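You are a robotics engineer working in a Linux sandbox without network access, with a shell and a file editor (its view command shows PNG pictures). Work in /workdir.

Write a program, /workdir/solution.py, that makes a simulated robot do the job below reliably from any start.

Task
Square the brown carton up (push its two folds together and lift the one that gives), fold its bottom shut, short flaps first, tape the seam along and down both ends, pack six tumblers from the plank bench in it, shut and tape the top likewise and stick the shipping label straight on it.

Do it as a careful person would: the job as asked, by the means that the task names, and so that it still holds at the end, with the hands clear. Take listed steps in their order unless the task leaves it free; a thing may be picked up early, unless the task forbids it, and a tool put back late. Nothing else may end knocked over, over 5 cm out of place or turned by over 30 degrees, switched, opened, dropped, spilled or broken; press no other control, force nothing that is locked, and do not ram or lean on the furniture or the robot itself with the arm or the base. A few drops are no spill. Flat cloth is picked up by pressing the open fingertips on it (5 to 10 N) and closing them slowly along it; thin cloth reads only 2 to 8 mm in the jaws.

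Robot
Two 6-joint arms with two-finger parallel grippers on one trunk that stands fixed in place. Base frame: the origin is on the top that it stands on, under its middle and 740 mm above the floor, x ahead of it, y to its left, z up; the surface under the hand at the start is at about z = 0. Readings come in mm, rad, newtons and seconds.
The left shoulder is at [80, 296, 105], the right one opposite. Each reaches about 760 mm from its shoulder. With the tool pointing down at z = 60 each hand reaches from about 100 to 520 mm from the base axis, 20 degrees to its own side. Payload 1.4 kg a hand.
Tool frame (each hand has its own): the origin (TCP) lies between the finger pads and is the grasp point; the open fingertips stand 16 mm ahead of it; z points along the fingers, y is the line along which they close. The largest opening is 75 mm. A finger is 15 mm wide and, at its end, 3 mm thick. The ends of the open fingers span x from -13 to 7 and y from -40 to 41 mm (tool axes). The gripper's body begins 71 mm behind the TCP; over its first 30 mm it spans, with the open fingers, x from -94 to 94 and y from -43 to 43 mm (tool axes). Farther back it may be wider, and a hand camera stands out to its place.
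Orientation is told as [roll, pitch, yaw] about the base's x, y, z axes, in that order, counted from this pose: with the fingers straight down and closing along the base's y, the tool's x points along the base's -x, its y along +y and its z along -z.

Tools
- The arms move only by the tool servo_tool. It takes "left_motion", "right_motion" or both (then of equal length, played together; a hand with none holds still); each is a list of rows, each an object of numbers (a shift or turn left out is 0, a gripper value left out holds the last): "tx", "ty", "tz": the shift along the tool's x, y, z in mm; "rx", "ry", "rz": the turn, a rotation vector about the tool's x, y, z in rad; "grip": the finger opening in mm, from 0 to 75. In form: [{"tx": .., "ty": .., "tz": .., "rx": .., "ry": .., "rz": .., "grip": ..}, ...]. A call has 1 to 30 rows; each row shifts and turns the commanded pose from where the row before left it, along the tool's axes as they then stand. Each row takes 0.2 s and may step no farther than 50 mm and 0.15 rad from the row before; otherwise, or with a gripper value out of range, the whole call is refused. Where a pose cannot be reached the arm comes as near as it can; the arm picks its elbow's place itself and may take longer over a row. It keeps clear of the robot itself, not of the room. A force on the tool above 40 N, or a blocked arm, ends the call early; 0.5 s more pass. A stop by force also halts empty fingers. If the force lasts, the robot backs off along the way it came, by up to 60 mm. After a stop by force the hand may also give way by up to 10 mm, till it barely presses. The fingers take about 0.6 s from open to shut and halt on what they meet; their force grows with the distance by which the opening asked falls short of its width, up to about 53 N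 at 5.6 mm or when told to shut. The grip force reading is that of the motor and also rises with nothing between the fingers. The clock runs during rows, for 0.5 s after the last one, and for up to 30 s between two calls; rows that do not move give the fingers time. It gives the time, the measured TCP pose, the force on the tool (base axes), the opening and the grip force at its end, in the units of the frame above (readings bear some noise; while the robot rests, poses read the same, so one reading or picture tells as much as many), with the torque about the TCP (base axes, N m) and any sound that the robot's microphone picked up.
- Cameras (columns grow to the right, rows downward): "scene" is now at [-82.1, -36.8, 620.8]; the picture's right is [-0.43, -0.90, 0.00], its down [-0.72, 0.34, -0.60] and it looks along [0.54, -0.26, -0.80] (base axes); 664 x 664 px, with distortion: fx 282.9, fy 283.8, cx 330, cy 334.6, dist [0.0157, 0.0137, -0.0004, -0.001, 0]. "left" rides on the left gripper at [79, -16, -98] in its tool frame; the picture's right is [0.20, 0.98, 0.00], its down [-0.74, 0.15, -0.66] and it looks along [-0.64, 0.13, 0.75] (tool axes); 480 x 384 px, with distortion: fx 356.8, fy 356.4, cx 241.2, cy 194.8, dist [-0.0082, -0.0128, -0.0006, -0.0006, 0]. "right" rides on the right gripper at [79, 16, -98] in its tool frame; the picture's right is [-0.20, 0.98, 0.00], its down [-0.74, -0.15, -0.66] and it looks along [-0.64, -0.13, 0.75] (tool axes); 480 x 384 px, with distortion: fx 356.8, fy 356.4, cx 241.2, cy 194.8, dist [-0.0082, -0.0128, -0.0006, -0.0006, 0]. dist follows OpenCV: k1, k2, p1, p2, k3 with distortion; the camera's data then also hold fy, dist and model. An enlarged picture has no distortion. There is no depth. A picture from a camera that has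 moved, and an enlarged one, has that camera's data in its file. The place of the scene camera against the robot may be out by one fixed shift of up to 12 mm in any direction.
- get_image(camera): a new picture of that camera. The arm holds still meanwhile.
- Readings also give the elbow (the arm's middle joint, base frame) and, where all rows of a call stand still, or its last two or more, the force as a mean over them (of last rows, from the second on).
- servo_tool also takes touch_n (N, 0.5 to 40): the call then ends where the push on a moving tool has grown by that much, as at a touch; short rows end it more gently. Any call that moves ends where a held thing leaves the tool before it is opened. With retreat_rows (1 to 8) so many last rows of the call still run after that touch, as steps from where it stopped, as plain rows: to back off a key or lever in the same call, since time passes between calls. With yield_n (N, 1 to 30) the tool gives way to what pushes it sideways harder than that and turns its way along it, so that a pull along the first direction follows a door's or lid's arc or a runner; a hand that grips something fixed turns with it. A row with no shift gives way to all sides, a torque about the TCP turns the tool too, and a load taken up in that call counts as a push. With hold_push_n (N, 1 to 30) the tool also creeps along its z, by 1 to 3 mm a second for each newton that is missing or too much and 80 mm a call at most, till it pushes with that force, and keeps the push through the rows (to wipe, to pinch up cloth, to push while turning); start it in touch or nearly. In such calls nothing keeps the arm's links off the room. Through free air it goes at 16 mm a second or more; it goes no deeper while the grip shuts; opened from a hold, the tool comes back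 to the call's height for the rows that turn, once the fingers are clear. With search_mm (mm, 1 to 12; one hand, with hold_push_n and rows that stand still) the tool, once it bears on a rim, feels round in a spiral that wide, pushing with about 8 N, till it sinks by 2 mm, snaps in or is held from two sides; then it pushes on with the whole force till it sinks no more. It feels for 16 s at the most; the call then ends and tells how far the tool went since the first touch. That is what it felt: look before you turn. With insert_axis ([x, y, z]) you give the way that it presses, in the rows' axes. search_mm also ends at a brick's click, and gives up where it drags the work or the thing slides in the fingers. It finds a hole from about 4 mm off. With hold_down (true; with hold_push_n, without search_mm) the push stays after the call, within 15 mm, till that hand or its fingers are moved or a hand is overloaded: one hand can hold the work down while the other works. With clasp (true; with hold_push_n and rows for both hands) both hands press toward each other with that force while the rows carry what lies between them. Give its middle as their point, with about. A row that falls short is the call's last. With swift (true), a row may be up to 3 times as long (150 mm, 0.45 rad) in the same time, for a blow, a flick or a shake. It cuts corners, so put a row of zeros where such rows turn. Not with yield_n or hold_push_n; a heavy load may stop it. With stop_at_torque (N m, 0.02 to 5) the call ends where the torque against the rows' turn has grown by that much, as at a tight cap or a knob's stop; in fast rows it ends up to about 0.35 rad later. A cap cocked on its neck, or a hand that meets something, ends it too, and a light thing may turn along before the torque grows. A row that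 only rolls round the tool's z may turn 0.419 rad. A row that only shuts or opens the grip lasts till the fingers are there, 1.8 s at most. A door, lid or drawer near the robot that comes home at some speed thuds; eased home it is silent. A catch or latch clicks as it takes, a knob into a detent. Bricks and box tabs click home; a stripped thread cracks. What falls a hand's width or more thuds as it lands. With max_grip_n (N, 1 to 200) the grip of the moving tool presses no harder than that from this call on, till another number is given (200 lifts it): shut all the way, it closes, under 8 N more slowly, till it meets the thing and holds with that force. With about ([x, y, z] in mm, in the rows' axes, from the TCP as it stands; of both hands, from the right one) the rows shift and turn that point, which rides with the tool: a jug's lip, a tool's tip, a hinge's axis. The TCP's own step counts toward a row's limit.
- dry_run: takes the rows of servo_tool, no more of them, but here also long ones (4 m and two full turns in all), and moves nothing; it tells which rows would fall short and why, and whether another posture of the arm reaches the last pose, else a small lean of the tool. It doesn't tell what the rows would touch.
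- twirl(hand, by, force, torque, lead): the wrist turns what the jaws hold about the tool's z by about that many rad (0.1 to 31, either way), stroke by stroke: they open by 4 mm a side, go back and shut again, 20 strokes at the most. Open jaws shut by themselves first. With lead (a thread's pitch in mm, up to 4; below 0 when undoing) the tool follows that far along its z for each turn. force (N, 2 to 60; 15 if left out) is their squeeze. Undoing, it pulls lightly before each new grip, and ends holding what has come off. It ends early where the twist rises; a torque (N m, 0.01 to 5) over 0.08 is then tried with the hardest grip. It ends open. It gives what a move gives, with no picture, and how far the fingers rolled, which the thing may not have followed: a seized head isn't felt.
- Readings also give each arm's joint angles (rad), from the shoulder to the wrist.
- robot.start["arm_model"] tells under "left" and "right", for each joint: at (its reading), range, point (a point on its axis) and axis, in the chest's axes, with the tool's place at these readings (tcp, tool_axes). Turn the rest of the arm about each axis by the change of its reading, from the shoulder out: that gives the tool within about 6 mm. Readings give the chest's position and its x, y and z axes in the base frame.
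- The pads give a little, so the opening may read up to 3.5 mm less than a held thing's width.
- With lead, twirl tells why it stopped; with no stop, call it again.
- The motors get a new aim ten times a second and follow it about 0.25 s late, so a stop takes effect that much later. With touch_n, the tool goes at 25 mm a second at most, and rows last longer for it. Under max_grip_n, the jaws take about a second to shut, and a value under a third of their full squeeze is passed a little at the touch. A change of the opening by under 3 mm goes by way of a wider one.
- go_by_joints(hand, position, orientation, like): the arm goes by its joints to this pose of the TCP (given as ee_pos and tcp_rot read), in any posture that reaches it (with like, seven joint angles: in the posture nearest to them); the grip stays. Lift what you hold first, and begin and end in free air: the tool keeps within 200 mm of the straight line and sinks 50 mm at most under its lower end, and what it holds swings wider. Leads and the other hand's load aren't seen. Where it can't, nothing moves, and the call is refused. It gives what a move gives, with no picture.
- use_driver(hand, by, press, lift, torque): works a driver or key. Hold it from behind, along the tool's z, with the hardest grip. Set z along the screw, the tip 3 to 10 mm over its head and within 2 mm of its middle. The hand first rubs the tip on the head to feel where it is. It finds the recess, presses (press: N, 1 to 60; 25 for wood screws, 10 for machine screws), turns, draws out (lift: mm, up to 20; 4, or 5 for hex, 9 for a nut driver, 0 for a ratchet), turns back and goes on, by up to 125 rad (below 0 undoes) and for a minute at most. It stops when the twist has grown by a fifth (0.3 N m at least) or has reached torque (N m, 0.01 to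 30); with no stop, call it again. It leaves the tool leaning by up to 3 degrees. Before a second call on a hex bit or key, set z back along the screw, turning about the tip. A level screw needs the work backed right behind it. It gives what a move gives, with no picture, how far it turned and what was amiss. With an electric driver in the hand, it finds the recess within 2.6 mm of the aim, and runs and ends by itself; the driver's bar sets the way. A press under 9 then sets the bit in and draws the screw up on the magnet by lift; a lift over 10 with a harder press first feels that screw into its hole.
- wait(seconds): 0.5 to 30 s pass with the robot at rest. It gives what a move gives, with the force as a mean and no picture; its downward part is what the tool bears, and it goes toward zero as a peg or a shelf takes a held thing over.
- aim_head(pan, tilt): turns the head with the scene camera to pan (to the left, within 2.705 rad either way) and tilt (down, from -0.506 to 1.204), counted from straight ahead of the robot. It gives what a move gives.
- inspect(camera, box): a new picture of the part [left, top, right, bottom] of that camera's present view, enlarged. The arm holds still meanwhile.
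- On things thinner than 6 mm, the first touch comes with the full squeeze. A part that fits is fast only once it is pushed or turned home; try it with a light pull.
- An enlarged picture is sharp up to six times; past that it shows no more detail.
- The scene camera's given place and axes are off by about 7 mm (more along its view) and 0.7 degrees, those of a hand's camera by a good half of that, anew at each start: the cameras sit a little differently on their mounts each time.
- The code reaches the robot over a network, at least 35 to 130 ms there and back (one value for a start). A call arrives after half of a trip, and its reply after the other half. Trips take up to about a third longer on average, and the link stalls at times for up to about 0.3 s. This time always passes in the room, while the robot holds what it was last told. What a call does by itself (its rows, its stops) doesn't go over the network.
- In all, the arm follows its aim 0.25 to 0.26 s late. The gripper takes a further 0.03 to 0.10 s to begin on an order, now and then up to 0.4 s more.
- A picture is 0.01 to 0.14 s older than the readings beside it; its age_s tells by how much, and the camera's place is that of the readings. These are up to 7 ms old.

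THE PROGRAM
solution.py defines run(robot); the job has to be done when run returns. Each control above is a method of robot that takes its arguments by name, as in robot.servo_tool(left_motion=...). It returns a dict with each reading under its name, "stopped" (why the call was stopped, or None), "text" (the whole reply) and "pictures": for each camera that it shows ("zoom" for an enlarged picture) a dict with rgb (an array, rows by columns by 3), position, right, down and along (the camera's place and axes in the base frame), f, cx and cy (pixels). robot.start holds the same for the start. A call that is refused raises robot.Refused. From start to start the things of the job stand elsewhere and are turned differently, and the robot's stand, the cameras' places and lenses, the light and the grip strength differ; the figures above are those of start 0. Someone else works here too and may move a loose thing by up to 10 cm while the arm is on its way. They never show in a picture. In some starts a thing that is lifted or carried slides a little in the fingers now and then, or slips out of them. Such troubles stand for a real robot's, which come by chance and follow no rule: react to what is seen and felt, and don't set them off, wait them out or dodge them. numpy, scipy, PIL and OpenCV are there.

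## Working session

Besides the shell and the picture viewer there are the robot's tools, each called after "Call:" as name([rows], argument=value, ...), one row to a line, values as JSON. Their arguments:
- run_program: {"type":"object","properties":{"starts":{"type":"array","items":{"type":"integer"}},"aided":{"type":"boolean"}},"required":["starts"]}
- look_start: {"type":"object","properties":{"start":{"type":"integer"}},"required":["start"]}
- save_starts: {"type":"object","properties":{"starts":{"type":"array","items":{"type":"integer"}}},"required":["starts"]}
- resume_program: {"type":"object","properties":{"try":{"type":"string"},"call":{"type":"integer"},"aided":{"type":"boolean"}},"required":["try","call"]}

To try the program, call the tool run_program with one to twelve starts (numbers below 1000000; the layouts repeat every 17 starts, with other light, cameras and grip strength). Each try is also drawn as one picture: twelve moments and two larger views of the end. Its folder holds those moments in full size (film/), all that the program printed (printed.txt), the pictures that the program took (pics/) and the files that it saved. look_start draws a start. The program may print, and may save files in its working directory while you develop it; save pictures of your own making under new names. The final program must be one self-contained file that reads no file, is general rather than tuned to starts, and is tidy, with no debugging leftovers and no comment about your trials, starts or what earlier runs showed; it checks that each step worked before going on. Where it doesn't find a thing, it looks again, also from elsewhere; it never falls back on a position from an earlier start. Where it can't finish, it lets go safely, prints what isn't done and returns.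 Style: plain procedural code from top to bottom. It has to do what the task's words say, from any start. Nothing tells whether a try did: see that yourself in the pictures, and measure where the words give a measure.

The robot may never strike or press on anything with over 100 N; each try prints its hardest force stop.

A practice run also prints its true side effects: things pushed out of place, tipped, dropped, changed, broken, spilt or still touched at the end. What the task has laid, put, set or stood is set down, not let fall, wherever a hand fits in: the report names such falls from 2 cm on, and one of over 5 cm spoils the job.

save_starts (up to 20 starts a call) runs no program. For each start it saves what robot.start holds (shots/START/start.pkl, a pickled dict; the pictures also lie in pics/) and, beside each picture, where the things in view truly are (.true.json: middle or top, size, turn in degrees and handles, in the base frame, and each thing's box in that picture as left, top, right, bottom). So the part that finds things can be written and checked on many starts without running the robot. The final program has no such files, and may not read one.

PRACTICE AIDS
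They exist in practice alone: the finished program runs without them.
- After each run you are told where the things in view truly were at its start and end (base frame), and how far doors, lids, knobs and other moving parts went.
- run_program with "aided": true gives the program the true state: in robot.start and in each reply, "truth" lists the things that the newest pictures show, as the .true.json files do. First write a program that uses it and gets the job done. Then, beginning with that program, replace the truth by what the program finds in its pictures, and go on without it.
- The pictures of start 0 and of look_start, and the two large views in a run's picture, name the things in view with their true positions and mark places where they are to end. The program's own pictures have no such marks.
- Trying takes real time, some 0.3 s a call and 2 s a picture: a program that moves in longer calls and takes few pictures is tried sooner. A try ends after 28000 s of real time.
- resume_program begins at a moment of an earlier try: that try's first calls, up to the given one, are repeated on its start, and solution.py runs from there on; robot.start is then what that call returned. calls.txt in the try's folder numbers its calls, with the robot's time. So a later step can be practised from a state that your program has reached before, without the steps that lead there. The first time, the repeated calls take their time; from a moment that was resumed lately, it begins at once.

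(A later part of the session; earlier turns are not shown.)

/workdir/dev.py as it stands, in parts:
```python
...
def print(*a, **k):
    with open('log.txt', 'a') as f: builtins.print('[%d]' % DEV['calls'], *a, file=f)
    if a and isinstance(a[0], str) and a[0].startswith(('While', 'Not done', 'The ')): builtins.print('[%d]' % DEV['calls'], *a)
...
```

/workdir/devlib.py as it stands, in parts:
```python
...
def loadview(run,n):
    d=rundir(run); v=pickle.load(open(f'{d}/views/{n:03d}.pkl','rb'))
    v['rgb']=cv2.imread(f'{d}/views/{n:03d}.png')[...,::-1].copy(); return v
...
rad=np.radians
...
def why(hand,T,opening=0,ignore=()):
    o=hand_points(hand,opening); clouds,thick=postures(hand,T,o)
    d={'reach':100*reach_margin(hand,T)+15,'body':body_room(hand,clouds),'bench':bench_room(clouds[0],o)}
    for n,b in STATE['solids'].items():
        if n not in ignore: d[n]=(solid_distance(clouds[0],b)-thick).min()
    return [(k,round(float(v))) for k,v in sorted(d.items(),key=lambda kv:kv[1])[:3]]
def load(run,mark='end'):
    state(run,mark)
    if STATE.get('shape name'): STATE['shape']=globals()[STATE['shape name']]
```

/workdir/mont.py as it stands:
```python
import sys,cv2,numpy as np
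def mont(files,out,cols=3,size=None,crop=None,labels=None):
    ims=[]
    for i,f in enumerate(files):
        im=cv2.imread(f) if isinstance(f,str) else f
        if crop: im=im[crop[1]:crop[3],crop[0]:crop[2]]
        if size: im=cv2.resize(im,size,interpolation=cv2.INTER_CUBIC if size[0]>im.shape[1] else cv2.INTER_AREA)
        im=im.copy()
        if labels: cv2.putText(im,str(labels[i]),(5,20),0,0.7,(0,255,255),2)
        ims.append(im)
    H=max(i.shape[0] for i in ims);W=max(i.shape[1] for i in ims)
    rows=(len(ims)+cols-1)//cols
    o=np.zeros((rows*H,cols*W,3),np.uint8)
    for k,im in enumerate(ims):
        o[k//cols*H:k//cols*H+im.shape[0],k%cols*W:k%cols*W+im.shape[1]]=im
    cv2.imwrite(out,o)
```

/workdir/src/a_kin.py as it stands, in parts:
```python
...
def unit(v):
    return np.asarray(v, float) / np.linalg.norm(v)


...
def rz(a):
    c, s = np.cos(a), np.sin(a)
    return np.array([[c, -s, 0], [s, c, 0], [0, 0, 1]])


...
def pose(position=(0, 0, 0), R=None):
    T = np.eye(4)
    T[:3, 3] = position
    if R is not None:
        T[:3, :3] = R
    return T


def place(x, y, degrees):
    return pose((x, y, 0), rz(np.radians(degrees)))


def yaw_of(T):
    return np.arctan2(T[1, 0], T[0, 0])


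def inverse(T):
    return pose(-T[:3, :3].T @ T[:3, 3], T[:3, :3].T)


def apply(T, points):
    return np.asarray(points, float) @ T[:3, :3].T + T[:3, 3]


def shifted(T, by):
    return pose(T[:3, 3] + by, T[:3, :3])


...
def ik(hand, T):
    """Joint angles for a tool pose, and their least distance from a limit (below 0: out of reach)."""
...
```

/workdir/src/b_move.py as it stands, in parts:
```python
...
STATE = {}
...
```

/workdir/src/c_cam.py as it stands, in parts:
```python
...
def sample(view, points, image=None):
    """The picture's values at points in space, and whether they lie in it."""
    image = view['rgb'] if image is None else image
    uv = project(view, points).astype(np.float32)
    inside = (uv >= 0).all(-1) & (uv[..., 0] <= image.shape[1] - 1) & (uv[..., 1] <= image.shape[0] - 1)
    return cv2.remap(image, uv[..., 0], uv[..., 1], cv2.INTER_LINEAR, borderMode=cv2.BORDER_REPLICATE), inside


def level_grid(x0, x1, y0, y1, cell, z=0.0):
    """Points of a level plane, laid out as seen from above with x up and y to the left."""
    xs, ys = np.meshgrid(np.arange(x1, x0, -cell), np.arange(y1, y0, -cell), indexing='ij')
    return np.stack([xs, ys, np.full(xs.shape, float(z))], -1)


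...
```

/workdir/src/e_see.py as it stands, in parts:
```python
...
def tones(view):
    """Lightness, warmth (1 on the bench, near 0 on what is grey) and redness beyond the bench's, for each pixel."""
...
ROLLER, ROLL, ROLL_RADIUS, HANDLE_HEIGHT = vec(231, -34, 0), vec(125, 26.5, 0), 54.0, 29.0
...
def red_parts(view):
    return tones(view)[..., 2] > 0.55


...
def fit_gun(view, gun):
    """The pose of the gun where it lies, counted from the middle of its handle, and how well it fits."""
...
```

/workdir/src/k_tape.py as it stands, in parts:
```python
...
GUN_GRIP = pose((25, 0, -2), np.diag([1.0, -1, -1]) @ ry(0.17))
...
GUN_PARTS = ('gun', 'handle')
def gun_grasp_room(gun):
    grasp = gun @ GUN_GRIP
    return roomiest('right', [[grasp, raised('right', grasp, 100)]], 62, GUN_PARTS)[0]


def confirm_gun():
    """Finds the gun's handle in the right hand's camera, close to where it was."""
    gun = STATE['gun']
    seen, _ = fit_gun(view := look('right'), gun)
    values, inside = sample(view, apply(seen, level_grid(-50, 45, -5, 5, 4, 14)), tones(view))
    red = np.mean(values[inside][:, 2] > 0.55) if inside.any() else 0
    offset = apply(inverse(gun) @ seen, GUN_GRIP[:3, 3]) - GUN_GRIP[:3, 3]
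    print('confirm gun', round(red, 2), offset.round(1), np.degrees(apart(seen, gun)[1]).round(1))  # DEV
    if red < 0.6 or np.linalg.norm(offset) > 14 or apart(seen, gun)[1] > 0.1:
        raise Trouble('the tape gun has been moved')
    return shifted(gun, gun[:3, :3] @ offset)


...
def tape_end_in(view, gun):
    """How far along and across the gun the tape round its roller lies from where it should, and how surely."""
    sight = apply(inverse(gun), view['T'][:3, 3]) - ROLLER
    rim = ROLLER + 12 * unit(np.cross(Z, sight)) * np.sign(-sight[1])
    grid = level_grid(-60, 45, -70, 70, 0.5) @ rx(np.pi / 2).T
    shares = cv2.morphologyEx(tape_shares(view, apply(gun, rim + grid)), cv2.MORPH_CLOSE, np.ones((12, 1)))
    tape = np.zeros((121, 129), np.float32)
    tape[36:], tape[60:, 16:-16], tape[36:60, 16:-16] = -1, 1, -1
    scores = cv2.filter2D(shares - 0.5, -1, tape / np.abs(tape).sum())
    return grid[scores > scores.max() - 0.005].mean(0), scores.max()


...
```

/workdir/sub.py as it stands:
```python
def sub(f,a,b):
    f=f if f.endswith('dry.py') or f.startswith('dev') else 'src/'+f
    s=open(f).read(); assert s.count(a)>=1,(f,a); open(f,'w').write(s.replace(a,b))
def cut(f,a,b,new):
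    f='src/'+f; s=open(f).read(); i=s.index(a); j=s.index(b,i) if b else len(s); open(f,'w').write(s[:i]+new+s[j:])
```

View /workdir/v/a.png

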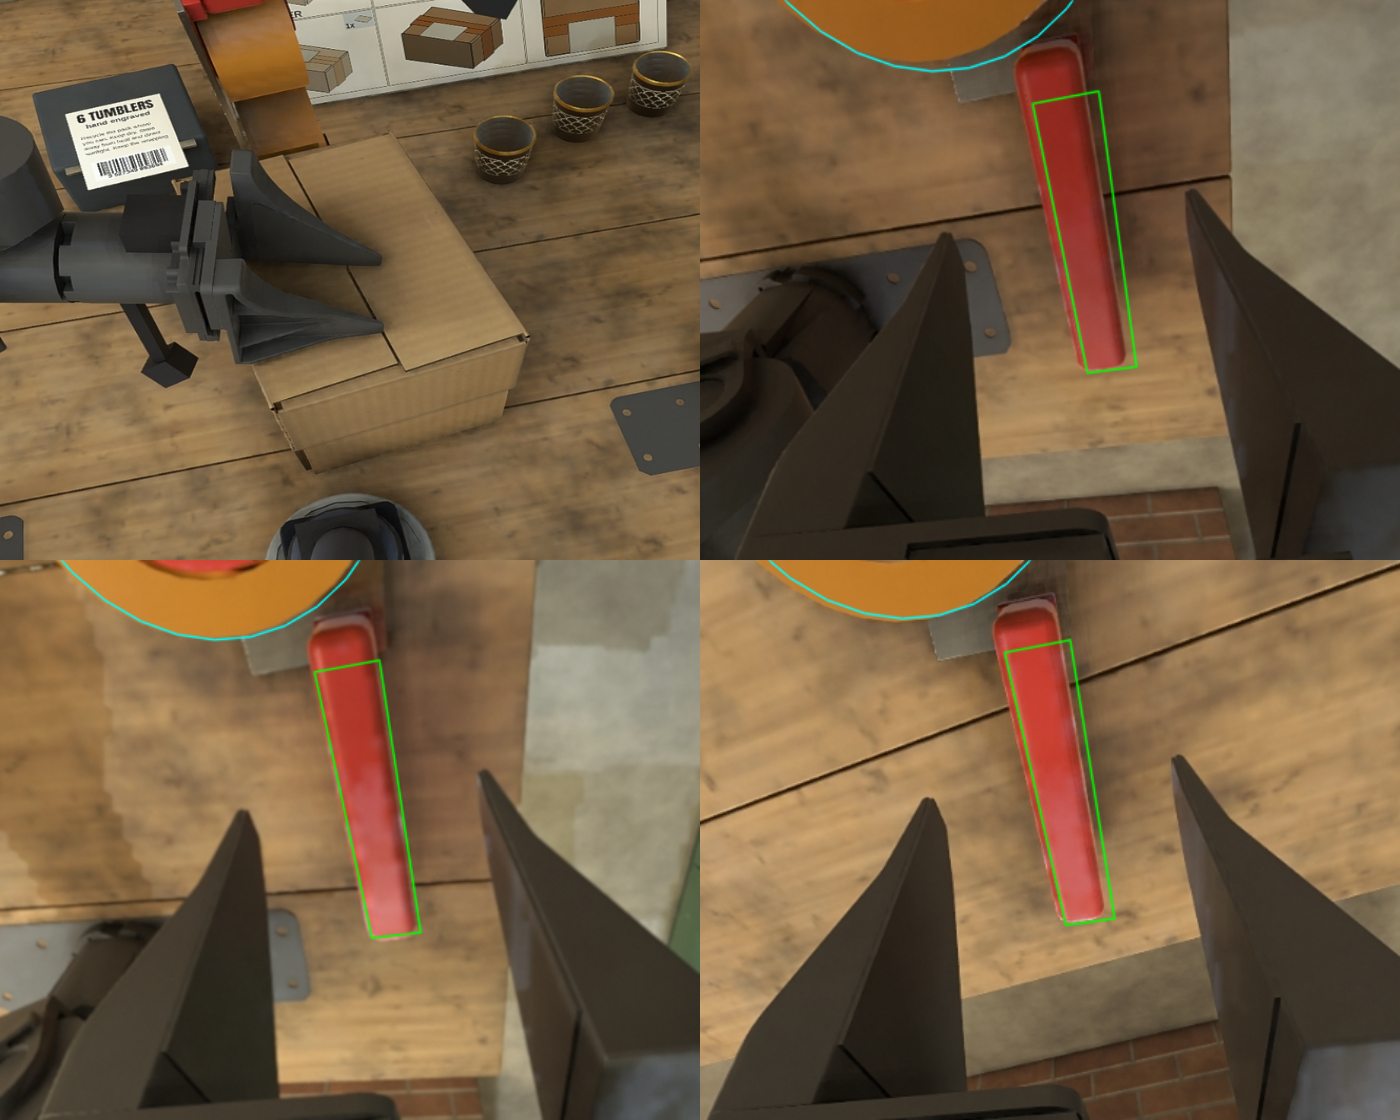

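```bash
cd /workdir && sed -n '/^def red_parts/,/^def fit_gun/p' src/e_see.py; sed -n '/^def fit_outline/,/^def [a-z_]*(/p' src/e_see.py; cat > t.py <<'E'
from devlib import *
for run,c,mk in (('082_start9',249,'fold_bottom_long_flaps'),('082_start1',227,'fold_bottom_long_flaps'),('082_start4',494,'fold_top')):
    load(run,mk); v=loadview(run,c)
    tr=[t for t in v['truth'] if 'gun' in t['name']]
    gun=pose((*tr[0]['centre'][:2],29),rz(rad(tr[0]['yaw'])))@pose((-90,-18,0))
    print(run, STATE['bench hue'])
    print(sample(v,apply(gun,[[(u,3,14) for u in range(-76,60,8)]]),tones(v))[0][0].T.round(2))
    print(sample(v,apply(gun,[[(u,25,-29) for u in range(-76,60,8)]]),tones(v))[0][0].T.round(2))
for run,c,mk in (('082_start0',233,'fold_bottom_long_flaps'),('082_start4',229,'fold_bottom_long_flaps'),('082_start4',507,'fold_top'),('082_start9',263,'fold_bottom_long_flaps')):
    load(run,mk); v=loadview(run,c)
    gun=v['hands']['right']@inverse(GUN_GRIP)
    sight = apply(inverse(gun), v['T'][:3, 3]) - ROLLER
    rim = ROLLER + 12 * unit(np.cross(Z, sight)) * np.sign(-sight[1])
    print(run,c); print(sample(v,apply(gun,[[rim+(u,0,-8) for u in range(-57,12,3)]]),tones(v))[0][0].T.round(1))
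E
python3 t.py
```

```text
def red_parts(view):
    return tones(view)[..., 2] > 0.55


def gun_guesses(view):
    """The gun shows by its red handle and hub."""
    grid, _, _, redness, inside = seen_from_above(view, WHOLE_BENCH, 4.0, HANDLE_HEIGHT)
    red = inside & (redness > 0.55)
    hub = sample(view, grid + 25 * Z, tones(view))[0][..., 2] > 0.55
    return match_shape(grid, [(red, patch(-60, 50, -12, 12)), (hub & inside, disc(0, 36, ROLL))], 6, 2)


def fit_label(view, frame):
    """The white rectangle that lies in the frame's plane, near its origin: its pose and its size."""
    grid = level_grid(-85, 85, -75, 75, 0.5)
    values, inside = sample(view, apply(frame, grid), tones(view))
    light, grey = values[..., 0], inside & (values[..., 1] < 0.65)
    middle = grey & (np.abs(grid[..., :2]) < 30).all(-1)
    if middle.sum() < 4000:
        return frame, np.zeros(2)
    white = (grey & (light > np.quantile(light[middle], 0.8) - 0.35)).astype(np.uint8)
    white = cv2.morphologyEx(cv2.morphologyEx(white, cv2.MORPH_CLOSE, np.ones((23, 23))), cv2.MORPH_OPEN, np.ones((25, 25)))
    shapes = cv2.findContours(white, cv2.RETR_EXTERNAL, cv2.CHAIN_APPROX_NONE)[0]
    if not shapes:
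        return frame, np.zeros(2)
    columns, rows = max(shapes, key=cv2.contourArea)[:, 0].T
    rim = grid[rows, columns]

    def misfit(x):
        return (np.abs((rim - (*x[:2], 0)) @ rz(x[2] / 50))[:, :2] - x[3:]).max(1)

    x = min((least_squares(misfit, np.r_[rim.mean(0)[:2], turn, 50, 38], loss='cauchy', f_scale=0.7) for turn in (-15, 0, 15)),
            key=lambda result: result.cost).x
    return frame @ pose((*x[:2], 0), rz(x[2] / 50)), 2 * x[3:]


def ring_of(radius, centre, count=24):
    return np.array([centre + radius * rz(a)[:, 0] for a in np.arange(count) * 2 * np.pi / count])


def fit_outline(view, mask, outline, spread):
    """Finds the numbers for which outline(numbers), points in space, runs along the mask's border; spread is their
    usual size. Gives them and the share of the points that fit."""
    mask = mask.astype(np.uint8)
    depth = cv2.distanceTransform(mask, cv2.DIST_L2, 5) - cv2.distanceTransform(1 - mask, cv2.DIST_L2, 5)

    def misfit(x):
        points = outline(x * spread)
        uv = project(view, points)
        values = map_coordinates(depth, uv.T[::-1], order=1, mode='nearest')
        values = values * np.linalg.norm(points - view['T'][:3, 3], axis=1) / view['K'][0, 0]
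        return np.r_[np.where(((uv > 0) & (uv < mask.shape[::-1])).all(1), values, 2.5), x]

    x = np.zeros(len(spread))
    for scale in (10, 3, 1):
        x = least_squares(misfit, x, loss='cauchy', f_scale=scale, diff_step=None, max_nfev=30).x
    return x * spread, np.mean(np.abs(misfit(x)[:-len(x)]) < 2)


def gun_outline(view, gun):
    """The rim of the red hub and the handle's sides and end, as the camera sees them."""
    sight = apply(inverse(gun), view['T'][:3, 3])
    normal = unit(np.cross(X, sight))
    side = np.sign(normal) * [0, 5, 10] + 6 * normal
    return apply(gun, np.vstack([ring_of(38, ROLL + 25 * np.sign(sight[2]) * Z)]
                                + [u * X + s * side for u in range(-52, 45, 8) for s in (1, -1)]
                                + [(-64, w, 13 * np.sign(sight[0] + 64)) for w in (-5, 0, 5)]))


def fit_gun(view, gun):
def fit_outline(view, mask, outline, spread):
    """Finds the numbers for which outline(numbers), points in space, runs along the mask's border; spread is their
    usual size. Gives them and the share of the points that fit."""
    mask = mask.astype(np.uint8)
    depth = cv2.distanceTransform(mask, cv2.DIST_L2, 5) - cv2.distanceTransform(1 - mask, cv2.DIST_L2, 5)

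    def misfit(x):
        points = outline(x * spread)
        uv = project(view, points)
        values = map_coordinates(depth, uv.T[::-1], order=1, mode='nearest')
        values = values * np.linalg.norm(points - view['T'][:3, 3], axis=1) / view['K'][0, 0]
        return np.r_[np.where(((uv > 0) & (uv < mask.shape[::-1])).all(1), values, 2.5), x]

    x = np.zeros(len(spread))
    for scale in (10, 3, 1):
        x = least_squares(misfit, x, loss='cauchy', f_scale=scale, diff_step=None, max_nfev=30).x
    return x * spread, np.mean(np.abs(misfit(x)[:-len(x)]) < 2)


def gun_outline(view, gun):
082_start9 {'scene': (0.5643143087169769, 0.20223686649489636), 'left': (0.6079893722196381, 0.24116205681688818), 'right': (0.6048545734142667, 0.22957444164450003)}
[[4.88 4.79 4.66 4.68 4.65 4.62 4.58 4.5  4.5  4.48 4.46 4.37 4.33 4.26 4.23 4.22 4.23]
 [1.04 1.08 1.56 1.43 1.42 1.44 1.48 1.63 1.61 1.6  1.66 1.9  2.   2.21 2.24 2.28 2.24]
 [0.   0.02 0.57 0.53 0.52 0.52 0.53 0.61 0.61 0.63 0.68 0.76 0.79 0.84 0.86 0.88 0.88]]
[[ 4.75  4.66  4.62  4.58  4.44  4.51  4.41  4.42  4.4   4.36  4.49  4.47  4.45  4.51  4.47  4.44  4.45]
 [ 1.04  1.08  1.01  0.95  0.9   0.93  0.94  0.91  0.95  1.    0.99  0.97  1.03  1.05  1.06  1.08  0.58]
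 [ 0.02  0.04  0.02  0.01  0.    0.02  0.02  0.01  0.02  0.03  0.03  0.02  0.04  0.04  0.06  0.05 -0.09]]
082_start1 {'scene': (0.6626258651315506, 0.2460093760512132), 'left': (0.6325225587435108, 0.2265276492984496), 'right': (0.6172624830350726, 0.21494678411003143)}
[[ 4.89  4.88  5.02  5.04  4.99  4.93  4.9   4.79  4.8   4.82  4.8   4.66  4.47  4.47  4.46  4.47  4.47]
 [ 0.89  0.87  1.03  0.95  1.02  1.12  1.14  1.37  1.3   1.23  1.25  1.58  2.12  2.12  2.12  2.08  2.13]
 [-0.02  0.01  0.35  0.31  0.34  0.38  0.41  0.5   0.49  0.49  0.51  0.65  0.83  0.81  0.82  0.8   0.82]]
[[ 4.69  4.59  4.67  4.68  4.79  4.81  4.82  4.83  4.82  4.76  4.83  4.8   4.77  4.69  4.66  4.51  4.67]
 [ 0.87  0.85  0.84  0.88  0.91  0.96  0.97  1.02  1.06  1.07  1.06  1.03  1.02  1.02  0.98  0.91  0.45]
 [ 0.   -0.   -0.    0.01  0.01  0.02  0.02  0.03  0.05  0.07  0.04  0.05  0.05  0.06  0.06  0.03 -0.12]]
082_start4 {'scene': (0.6811709895132303, 0.27541197985996657), 'left': (0.6709240437752353, 0.2591730148934275), 'right': (0.5866637001574952, 0.21936282847430366)}
[[ 5.04  5.    4.96  4.86  4.91  4.9   4.89  4.88  4.87  4.82  4.69  4.6   4.59  4.6   4.59  4.58  4.56]
 [ 0.99  0.97  1.18  1.42  1.25  1.25  1.25  1.27  1.28  1.41  1.77  2.05  2.16  2.13  2.16  2.16  2.21]
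 [-0.01 -0.01  0.43  0.52  0.47  0.47  0.49  0.5   0.51  0.58  0.7   0.8   0.81  0.83  0.83  0.83  0.85]]
[[ 4.69  4.79  4.72  4.69  4.65  4.63  4.64  4.62  4.66  4.68  4.61  4.7   4.68  4.61  4.44  4.37  4.57]
 [ 0.9   0.98  0.95  0.96  0.94  0.91  0.95  1.06  1.05  1.09  1.12  1.11  1.15  1.1   1.13  1.07  0.4 ]
 [-0.    0.    0.   -0.    0.01 -0.01  0.02  0.02  0.02  0.02  0.05  0.03  0.04  0.04  0.03  0.04 -0.15]]
082_start0 233
[[4.8 4.8 4.8 4.8 4.8 4.8 4.8 4.9 4.9 4.9 5.  5.1 5.  4.8 4.7 4.6 4.7 4.8 4.8 4.7 4.7 4.7 4.7]
 [2.2 2.2 2.2 2.2 2.2 2.2 2.2 2.2 2.2 1.9 1.6 1.3 1.7 2.1 2.4 2.3 1.2 1.1 1.1 1.1 1.  1.1 1. ]
 [0.2 0.2 0.2 0.2 0.2 0.2 0.2 0.2 0.2 0.2 0.1 0.1 0.1 0.2 0.2 0.2 0.1 0.  0.  0.  0.  0.  0. ]]
082_start4 229
[[ 4.7  4.8  4.8  4.8  4.8  4.8  4.9  4.9  4.9  4.9  5.1  5.3  5.2  5.   4.9  4.8  4.8  4.8  4.7  4.8  4.8  4.9  4.9]
 [ 2.2  2.2  2.2  2.2  2.2  2.2  2.2  2.2  2.2  2.1  1.6  0.8  1.3  1.9  2.2  2.4  1.8  0.9  0.8  0.8  0.9  0.9  0.8]
 [ 0.2  0.2  0.2  0.2  0.2  0.2  0.2  0.2  0.2  0.2  0.1 -0.   0.1  0.1  0.2  0.2  0.1 -0.  -0.  -0.  -0.  -0.  -0. ]]
082_start4 507
[[ 4.8  4.9  4.9  4.9  4.9  4.9  4.9  4.9  5.   5.3  5.2  5.   5.   4.9  4.8  4.9  4.9  4.9  4.9  4.9  4.9  4.9  4.9]
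 [ 2.2  2.2  2.2  2.2  2.2  2.2  2.2  2.1  1.7  0.9  1.1  1.8  2.1  2.3  2.2  0.9  0.8  0.8  0.8  0.8  0.8  0.9  0.9]
 [ 0.2  0.2  0.2  0.2  0.2  0.2  0.2  0.2  0.1 -0.   0.   0.1  0.1  0.2  0.2 -0.  -0.  -0.  -0.  -0.  -0.  -0.  -0. ]]
082_start9 263
[[ 4.6  4.6  4.6  4.6  4.6  4.7  4.8  4.7  4.7  4.5  4.4  4.3  5.2  5.2  5.1  5.1  5.1  5.1  5.   4.3  4.   4.2  4.3]
 [ 2.4  2.4  2.4  2.4  2.4  2.1  1.7  1.8  1.9  2.3  2.4  2.2  0.3  0.3  0.3  0.3  0.3  0.3  0.4  0.4  1.   1.   1. ]
 [ 0.2  0.2  0.2  0.2  0.2  0.2  0.1  0.2  0.2  0.2  0.2  0.2 -0.2 -0.2 -0.2 -0.2 -0.2 -0.2 -0.2 -0.1 -0.  -0.   0. ]]
```

```bash
cd /workdir && python3 - <<'E'
from sub import sub
sub('e_see.py',"""def red_parts(view):
    return tones(view)[..., 2] > 0.55
""","""def red_parts(view):
    \"\"\"Where the picture is red, or pink from the gloss on what is red.\"\"\"
    _, warmth, redness = tones(view).transpose(2, 0, 1)
    return redness > 0.26 + 0.2 * np.maximum(warmth - 1, 0)
""")
sub('k_tape.py',"""    values, inside = sample(view, apply(seen, level_grid(-50, 45, -5, 5, 4, 14)), tones(view))
    red = np.mean(values[inside][:, 2] > 0.55) if inside.any() else 0
""","""    values, inside = sample(view, apply(seen, level_grid(-50, 45, -5, 5, 4, 14)), red_parts(view).astype(np.float32))
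    red = values[inside].mean() if inside.any() else 0
""")
sub('k_tape.py',"np.ones((12, 1))","np.ones((25, 1))")
sub('k_tape.py',"if red < 0.6 or","if red < 0.5 or")
E
cat > t.py <<'E'
from devlib import *
import re
for d in sorted(glob.glob('runs/08[12]*'))+sorted(glob.glob('runs/07[2-9]*')):
    run=d[5:]
    if not os.path.exists(d+'/log.txt'): continue
    for l in open(d+'/log.txt'):
        m=re.match(r'\[(\d+)\] (confirm gun|gun \[|gun along)',l)
        if not m: continue
        c=int(m.group(1)); load(run,'end')
        try: v=loadview(run,c)
        except Exception: continue
        tr=[t for t in v['truth'] or [] if 'gun' in t['name']]
        if not tr: continue
        if m.group(2)=='gun along':
            gun=v['hands']['right']@inverse(GUN_GRIP)
            p,s=tape_end_in(v,gun); print(run,c,'END',p.round(1),s.round(2),'truth',(apply(inverse(gun),tr[0]['centre'])-(90,18,0)).round(1)); continue
        gun=pose((*tr[0]['centre'][:2],29),rz(rad(tr[0]['yaw'])))@pose((-90,-18,0))
        seen,share=fit_gun(v,gun@place(5,-4,3))
        E=inverse(gun)@seen
        values, inside = sample(v, apply(seen, level_grid(-50, 45, -5, 5, 4, 14)), red_parts(v).astype(np.float32))
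        print(run,c,v['name'],apply(E,(25,0,0))[:2].round(1)-(25,0),np.degrees(yaw_of(E)).round(1),round(share,2),values[inside].mean().round(2))
E
python3 t.py
```

```text
081_start0 236 right [5.3 5.2] -0.0 0.55 1.0
081_start2 210 right [-1.7 -0.7] -0.8 0.53 1.0
081_start2 489 right [ 2.7 -2. ] -0.2 0.49 1.0
081_start4 224 right [2.6 5.2] -1.2 0.55 1.0
081_start4 291 right [1.7 5.6] -0.5 0.55 1.0
081_start9 240 right [-1.9  3.4] -0.1 0.55 1.0
081_start9 313 right [-0.4  3.4] 0.1 0.55 1.0
082_start0 220 right [4.6 4.4] -0.3 0.55 1.0
082_start0 233 END [-9.8 -0.  -6.9] 0.47 truth [-10.7  -1.4  -5.5]
082_start0 490 right [5. 4.] 0.3 0.55 1.0
082_start0 503 END [-6.8 -0.  -5. ] 0.49 truth [-7.2 -0.9 -2.7]
082_start1 227 right [1.8 1.6] -0.5 0.53 1.0
082_start1 250 right [1.3 1.1] -0.6 0.57 1.0
082_start4 216 right [2.1 5.2] -0.1 0.55 1.0
082_start4 229 END [-8.8 -0.  -3.5] 0.48 truth [-9.3 -0.1 -2.9]
082_start4 494 right [1.5 3.9] 0.7 0.51 1.0
082_start4 507 END [-13.7  -0.   -1.8] 0.48 truth [-13.9   0.8  -1.3]
082_start9 249 right [1.7 4.5] 0.1 0.55 1.0
082_start9 263 END [-23.2  -0.  -18.8] 0.49 truth [-22.1  -6.  -15.4]
072_start0 223 right [5.9 5. ] 0.4 0.55 1.0
072_start0 267 right [6.3 4.6] -0.4 0.53 1.0
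072_start9 233 right [1.3 4.4] 0.2 0.55 1.0
072_start9 274 right [2.8 5.6] -0.3 0.49 1.0
073_start0 223 right [6.4 4.4] 0.0 0.55 1.0
075_start0 218 right [6.3 5.5] -0.8 0.55 1.0
075_start0 307 right [5.3 4.9] -0.1 0.51 1.0
075_start2 228 right [7.2 1.1] -0.7 0.49 1.0
075_start2 498 right [0.2 0.1] -0.2 0.49 1.0
075_start9 221 right [1.  6.2] 0.3 0.55 1.0
075_start9 269 right [1.9 6.2] -0.0 0.53 1.0
```

```bash
cd /workdir && cat > t.py <<'E'
from devlib import *
import re
for d in sorted(glob.glob('runs/08[12]*'))+sorted(glob.glob('runs/075*')):
    run=d[5:]
    for l in open(d+'/log.txt'):
        m=re.match(r'\[(\d+)\] gun \[ *(\S+) +(\S+) *\] (\S+) (\S+)',l)
        if not m: continue
        c=int(m.group(1)); load(run,'end')
        v=loadview(run,c)
        old=pose((float(m.group(2)),float(m.group(3)),29),rz(rad(float(m.group(4)))))
        seen,share=fit_gun(v,old@place(5,-4,3))
        E=inverse(old)@seen
        print(run,c,v['name'],apply(E,(25,0,0))[:2].round(1)-(25,0),np.degrees(yaw_of(E)).round(1),round(float(m.group(5)),2),round(share,2),end=' | ')
    print()
E
python3 t.py | sed 's/08._start/s/g; s/scene//g'
```

```text
s0 62  [-1.3  0.1] -0.3 0.47 0.55 | s0 205  [ 0.2 -1. ] 1.1 0.47 0.53 | s0 224  [-0.2  1. ] -0.0 0.55 0.53 | s0 234  [-0.6 -0.1] -0.2 0.89 0.85 | 
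s2 60  [-0.2 -0.4] 0.4 0.62 0.7 | s2 208  [ 0.3 -0.4] 0.3 0.64 0.68 | s2 487  [ 0.3 -0.4] 0.2 0.74 0.74 | s2 541  [ 0.  -0.4] 0.2 0.7 0.77 | 
s4 65  [-1.1  0. ] 0.6 0.62 0.66 | s4 212  [-0.5 -0.3] 0.4 0.64 0.72 | s4 222  [0.3 0.3] -0.3 0.91 0.94 | s4 289  [-0.4  0.5] -0.1 0.92 0.96 | 
s9 68  [ 0.6 -0.3] 0.4 0.51 0.47 | s9 238  [ 0.8 -0.3] 0.4 0.55 0.47 | s9 311  [ 0.4 -0.2] 0.2 0.49 0.47 | 
s0 62  [-0.6  1.3] 0.1 0.45 0.55 | s0 209  [ 0.3 -1.3] 0.7 0.43 0.51 | s0 218  [-0.4  0.5] 0.4 0.89 0.98 | s0 488  [-0.2 -0. ] -0.5 0.92 0.91 | s0 542  [-0.8  0.2] 0.6 0.85 0.94 | s0 551  [-0.6  0.5] -0.4 0.47 0.49 | s0 553  [-0.6  0.5] -0.3 0.47 0.51 | 
s1 68  [ 0.2 -0.2] 0.2 0.77 0.74 | s1 225  [ 0.4 -0. ] 0.3 0.79 0.77 | s1 248  [0.2 0. ] 0.4 0.77 0.77 | 
s4 65  [-0.8 -0.5] 0.3 0.62 0.68 | s4 204  [-0.7 -0.7] 0.3 0.64 0.64 | s4 214  [-1.3  0.3] -0.4 0.83 0.91 | s4 492  [-0.8  0.1] 0.4 0.91 0.98 | 
s9 68  [ 0.3 -0.2] 0.4 0.49 0.47 | s9 247  [ 0.4 -0.2] 0.5 0.45 0.45 | 
075_start0 62  [-0.5  1.1] -0.6 0.45 0.53 | 075_start0 206  [-0.3  0.7] -0.6 0.45 0.51 | 075_start0 216  [-0.9  0.5] 0.7 0.85 0.79 | 075_start0 305  [-0.1  0.6] 0.2 0.87 0.89 | 
075_start2 60  [ 0.2 -0.4] 0.3 0.64 0.68 | 075_start2 226  [ 0.1 -0.4] 0.1 0.7 0.72 | 075_start2 496  [ 0.4 -0.4] 0.3 0.68 0.7 | 
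075_start9 68  [ 0.4 -0.2] 0.6 0.47 0.49 | 075_start9 219  [ 0.  -0.3] 0.3 0.45 0.43 | 075_start9 267  [-0.5 -0.2] 1.4 0.51 0.47 | 
```

```bash
cd /workdir && cat > t.py <<'E'
from devlib import *
for run in ('082_start9','081_start2','082_start1'):
    load(run,'fold_bottom_long_flaps'); gun=STATE['gun']
    print(run,gun[:2,3].round(),np.degrees(yaw_of(gun)).round(),'room',round(gun_grasp_room(gun)),why('right',gun@GUN_GRIP,62,GUN_PARTS),why('right',gun@GUN_GRIP,22,GUN_PARTS), ik('right',gun@GUN_GRIP))
    for dy in (0,-20,-40,-60):
        print(dy,[round(gun_grasp_room(shifted(gun,(dx,dy,0)))) for dx in (-20,0,20,40,60,80)],[round(gun_grasp_room(gun@place(0,0,t))) for t in (-20,-10,10,20)])
    grid, free = STATE['wood']
    print('free',[free.ravel()[np.linalg.norm(grid - apply(shifted(gun,(dx,dy,0)), 60 * X), axis=2).argmin()].round() for dx,dy in ((0,0),(0,-30),(30,-30),(60,0),(60,-60))])
L=pickle.load(open('layouts.pkl','rb')); print(L[10]['gun'][:2,3],np.degrees(yaw_of(L[10]['gun'])))
E
python3 t.py; sed -n '/^def free_wood/,/^def [a-z_]*(/p' src/e_see.py
```

```text
082_start9 [ 107. -445.] 1.0 room 8 [('body', 8), ('bench', 53), ('reach', 63)] [('body', 20), ('bench', 53), ('reach', 63)] (array([-1.57, -0.43,  2.6 ,  0.98,  1.4 ,  1.56]), np.float64(0.4566115171931826))
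0 [9, 8, 11, 8, 10, 16] [-12, 2, 14, 11]
-20 [25, 25, 25, 25, 25, 25] [-12, 2, 14, 11]
-40 [25, 25, 25, 25, 25, 25] [-12, 2, 14, 11]
-60 [25, 25, 25, 25, 25, 25] [-12, 2, 14, 11]
free [np.float32(0.0), np.float32(0.0), np.float32(0.0), np.float32(0.0), np.float32(0.0)]
081_start2 [  87. -528.] 15.0 room 25 [('bench', 53), ('reach', 75), ('body', 92)] [('bench', 53), ('reach', 75), ('body', 104)] (array([-1.65, -0.01,  2.28,  0.93,  1.41,  1.23]), np.float64(0.6079486382948525))
0 [25, 25, 25, 25, 25, 25] [25, 25, 25, 25]
-20 [25, 25, 25, 25, 25, 25] [25, 25, 25, 25]
-40 [25, 25, 25, 25, 25, 25] [25, 25, 25, 25]
-60 [25, 25, 25, 25, 25, 25] [25, 25, 25, 25]
free [np.float32(0.0), np.float32(0.0), np.float32(0.0), np.float32(0.0), np.float32(0.0)]
082_start1 [ 172. -446.] 5.0 room 24 [('body', 24), ('reach', 31), ('bench', 53)] [('reach', 31), ('body', 34), ('bench', 53)] (array([-1.16, -0.36,  2.56,  0.89,  1.41,  1.89]), np.float64(0.16997356724863488))
0 [21, 24, 20, -34, -43, -51] [-53, -33, 25, 25]
-20 [25, 25, 25, 16, -37, -45] [-53, -33, 25, 25]
-40 [25, 25, 25, 21, -32, -39] [-53, -33, 25, 25]
-60 [25, 25, 25, 25, 17, -35] [-53, -33, 25, 25]
free [np.float32(0.0), np.float32(0.0), np.float32(0.0), np.float32(0.0), np.float32(10.0)]
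[ 128.34 -504.04] -7.766754567572275
def free_wood(view):
    """For each place on the bench, how far it is to the bench's edge or to anything that isn't wood or card."""
    grid, _, warmth, _, inside = seen_from_above(view, WHOLE_BENCH, 5.0, 0)
    wood = cv2.medianBlur((inside & (np.abs(warmth - 1) < 0.3)).astype(np.uint8), 3)
    return grid, 5 * cv2.distanceTransform(wood, cv2.DIST_L2, 5)


def tape_shares(view, points):
```

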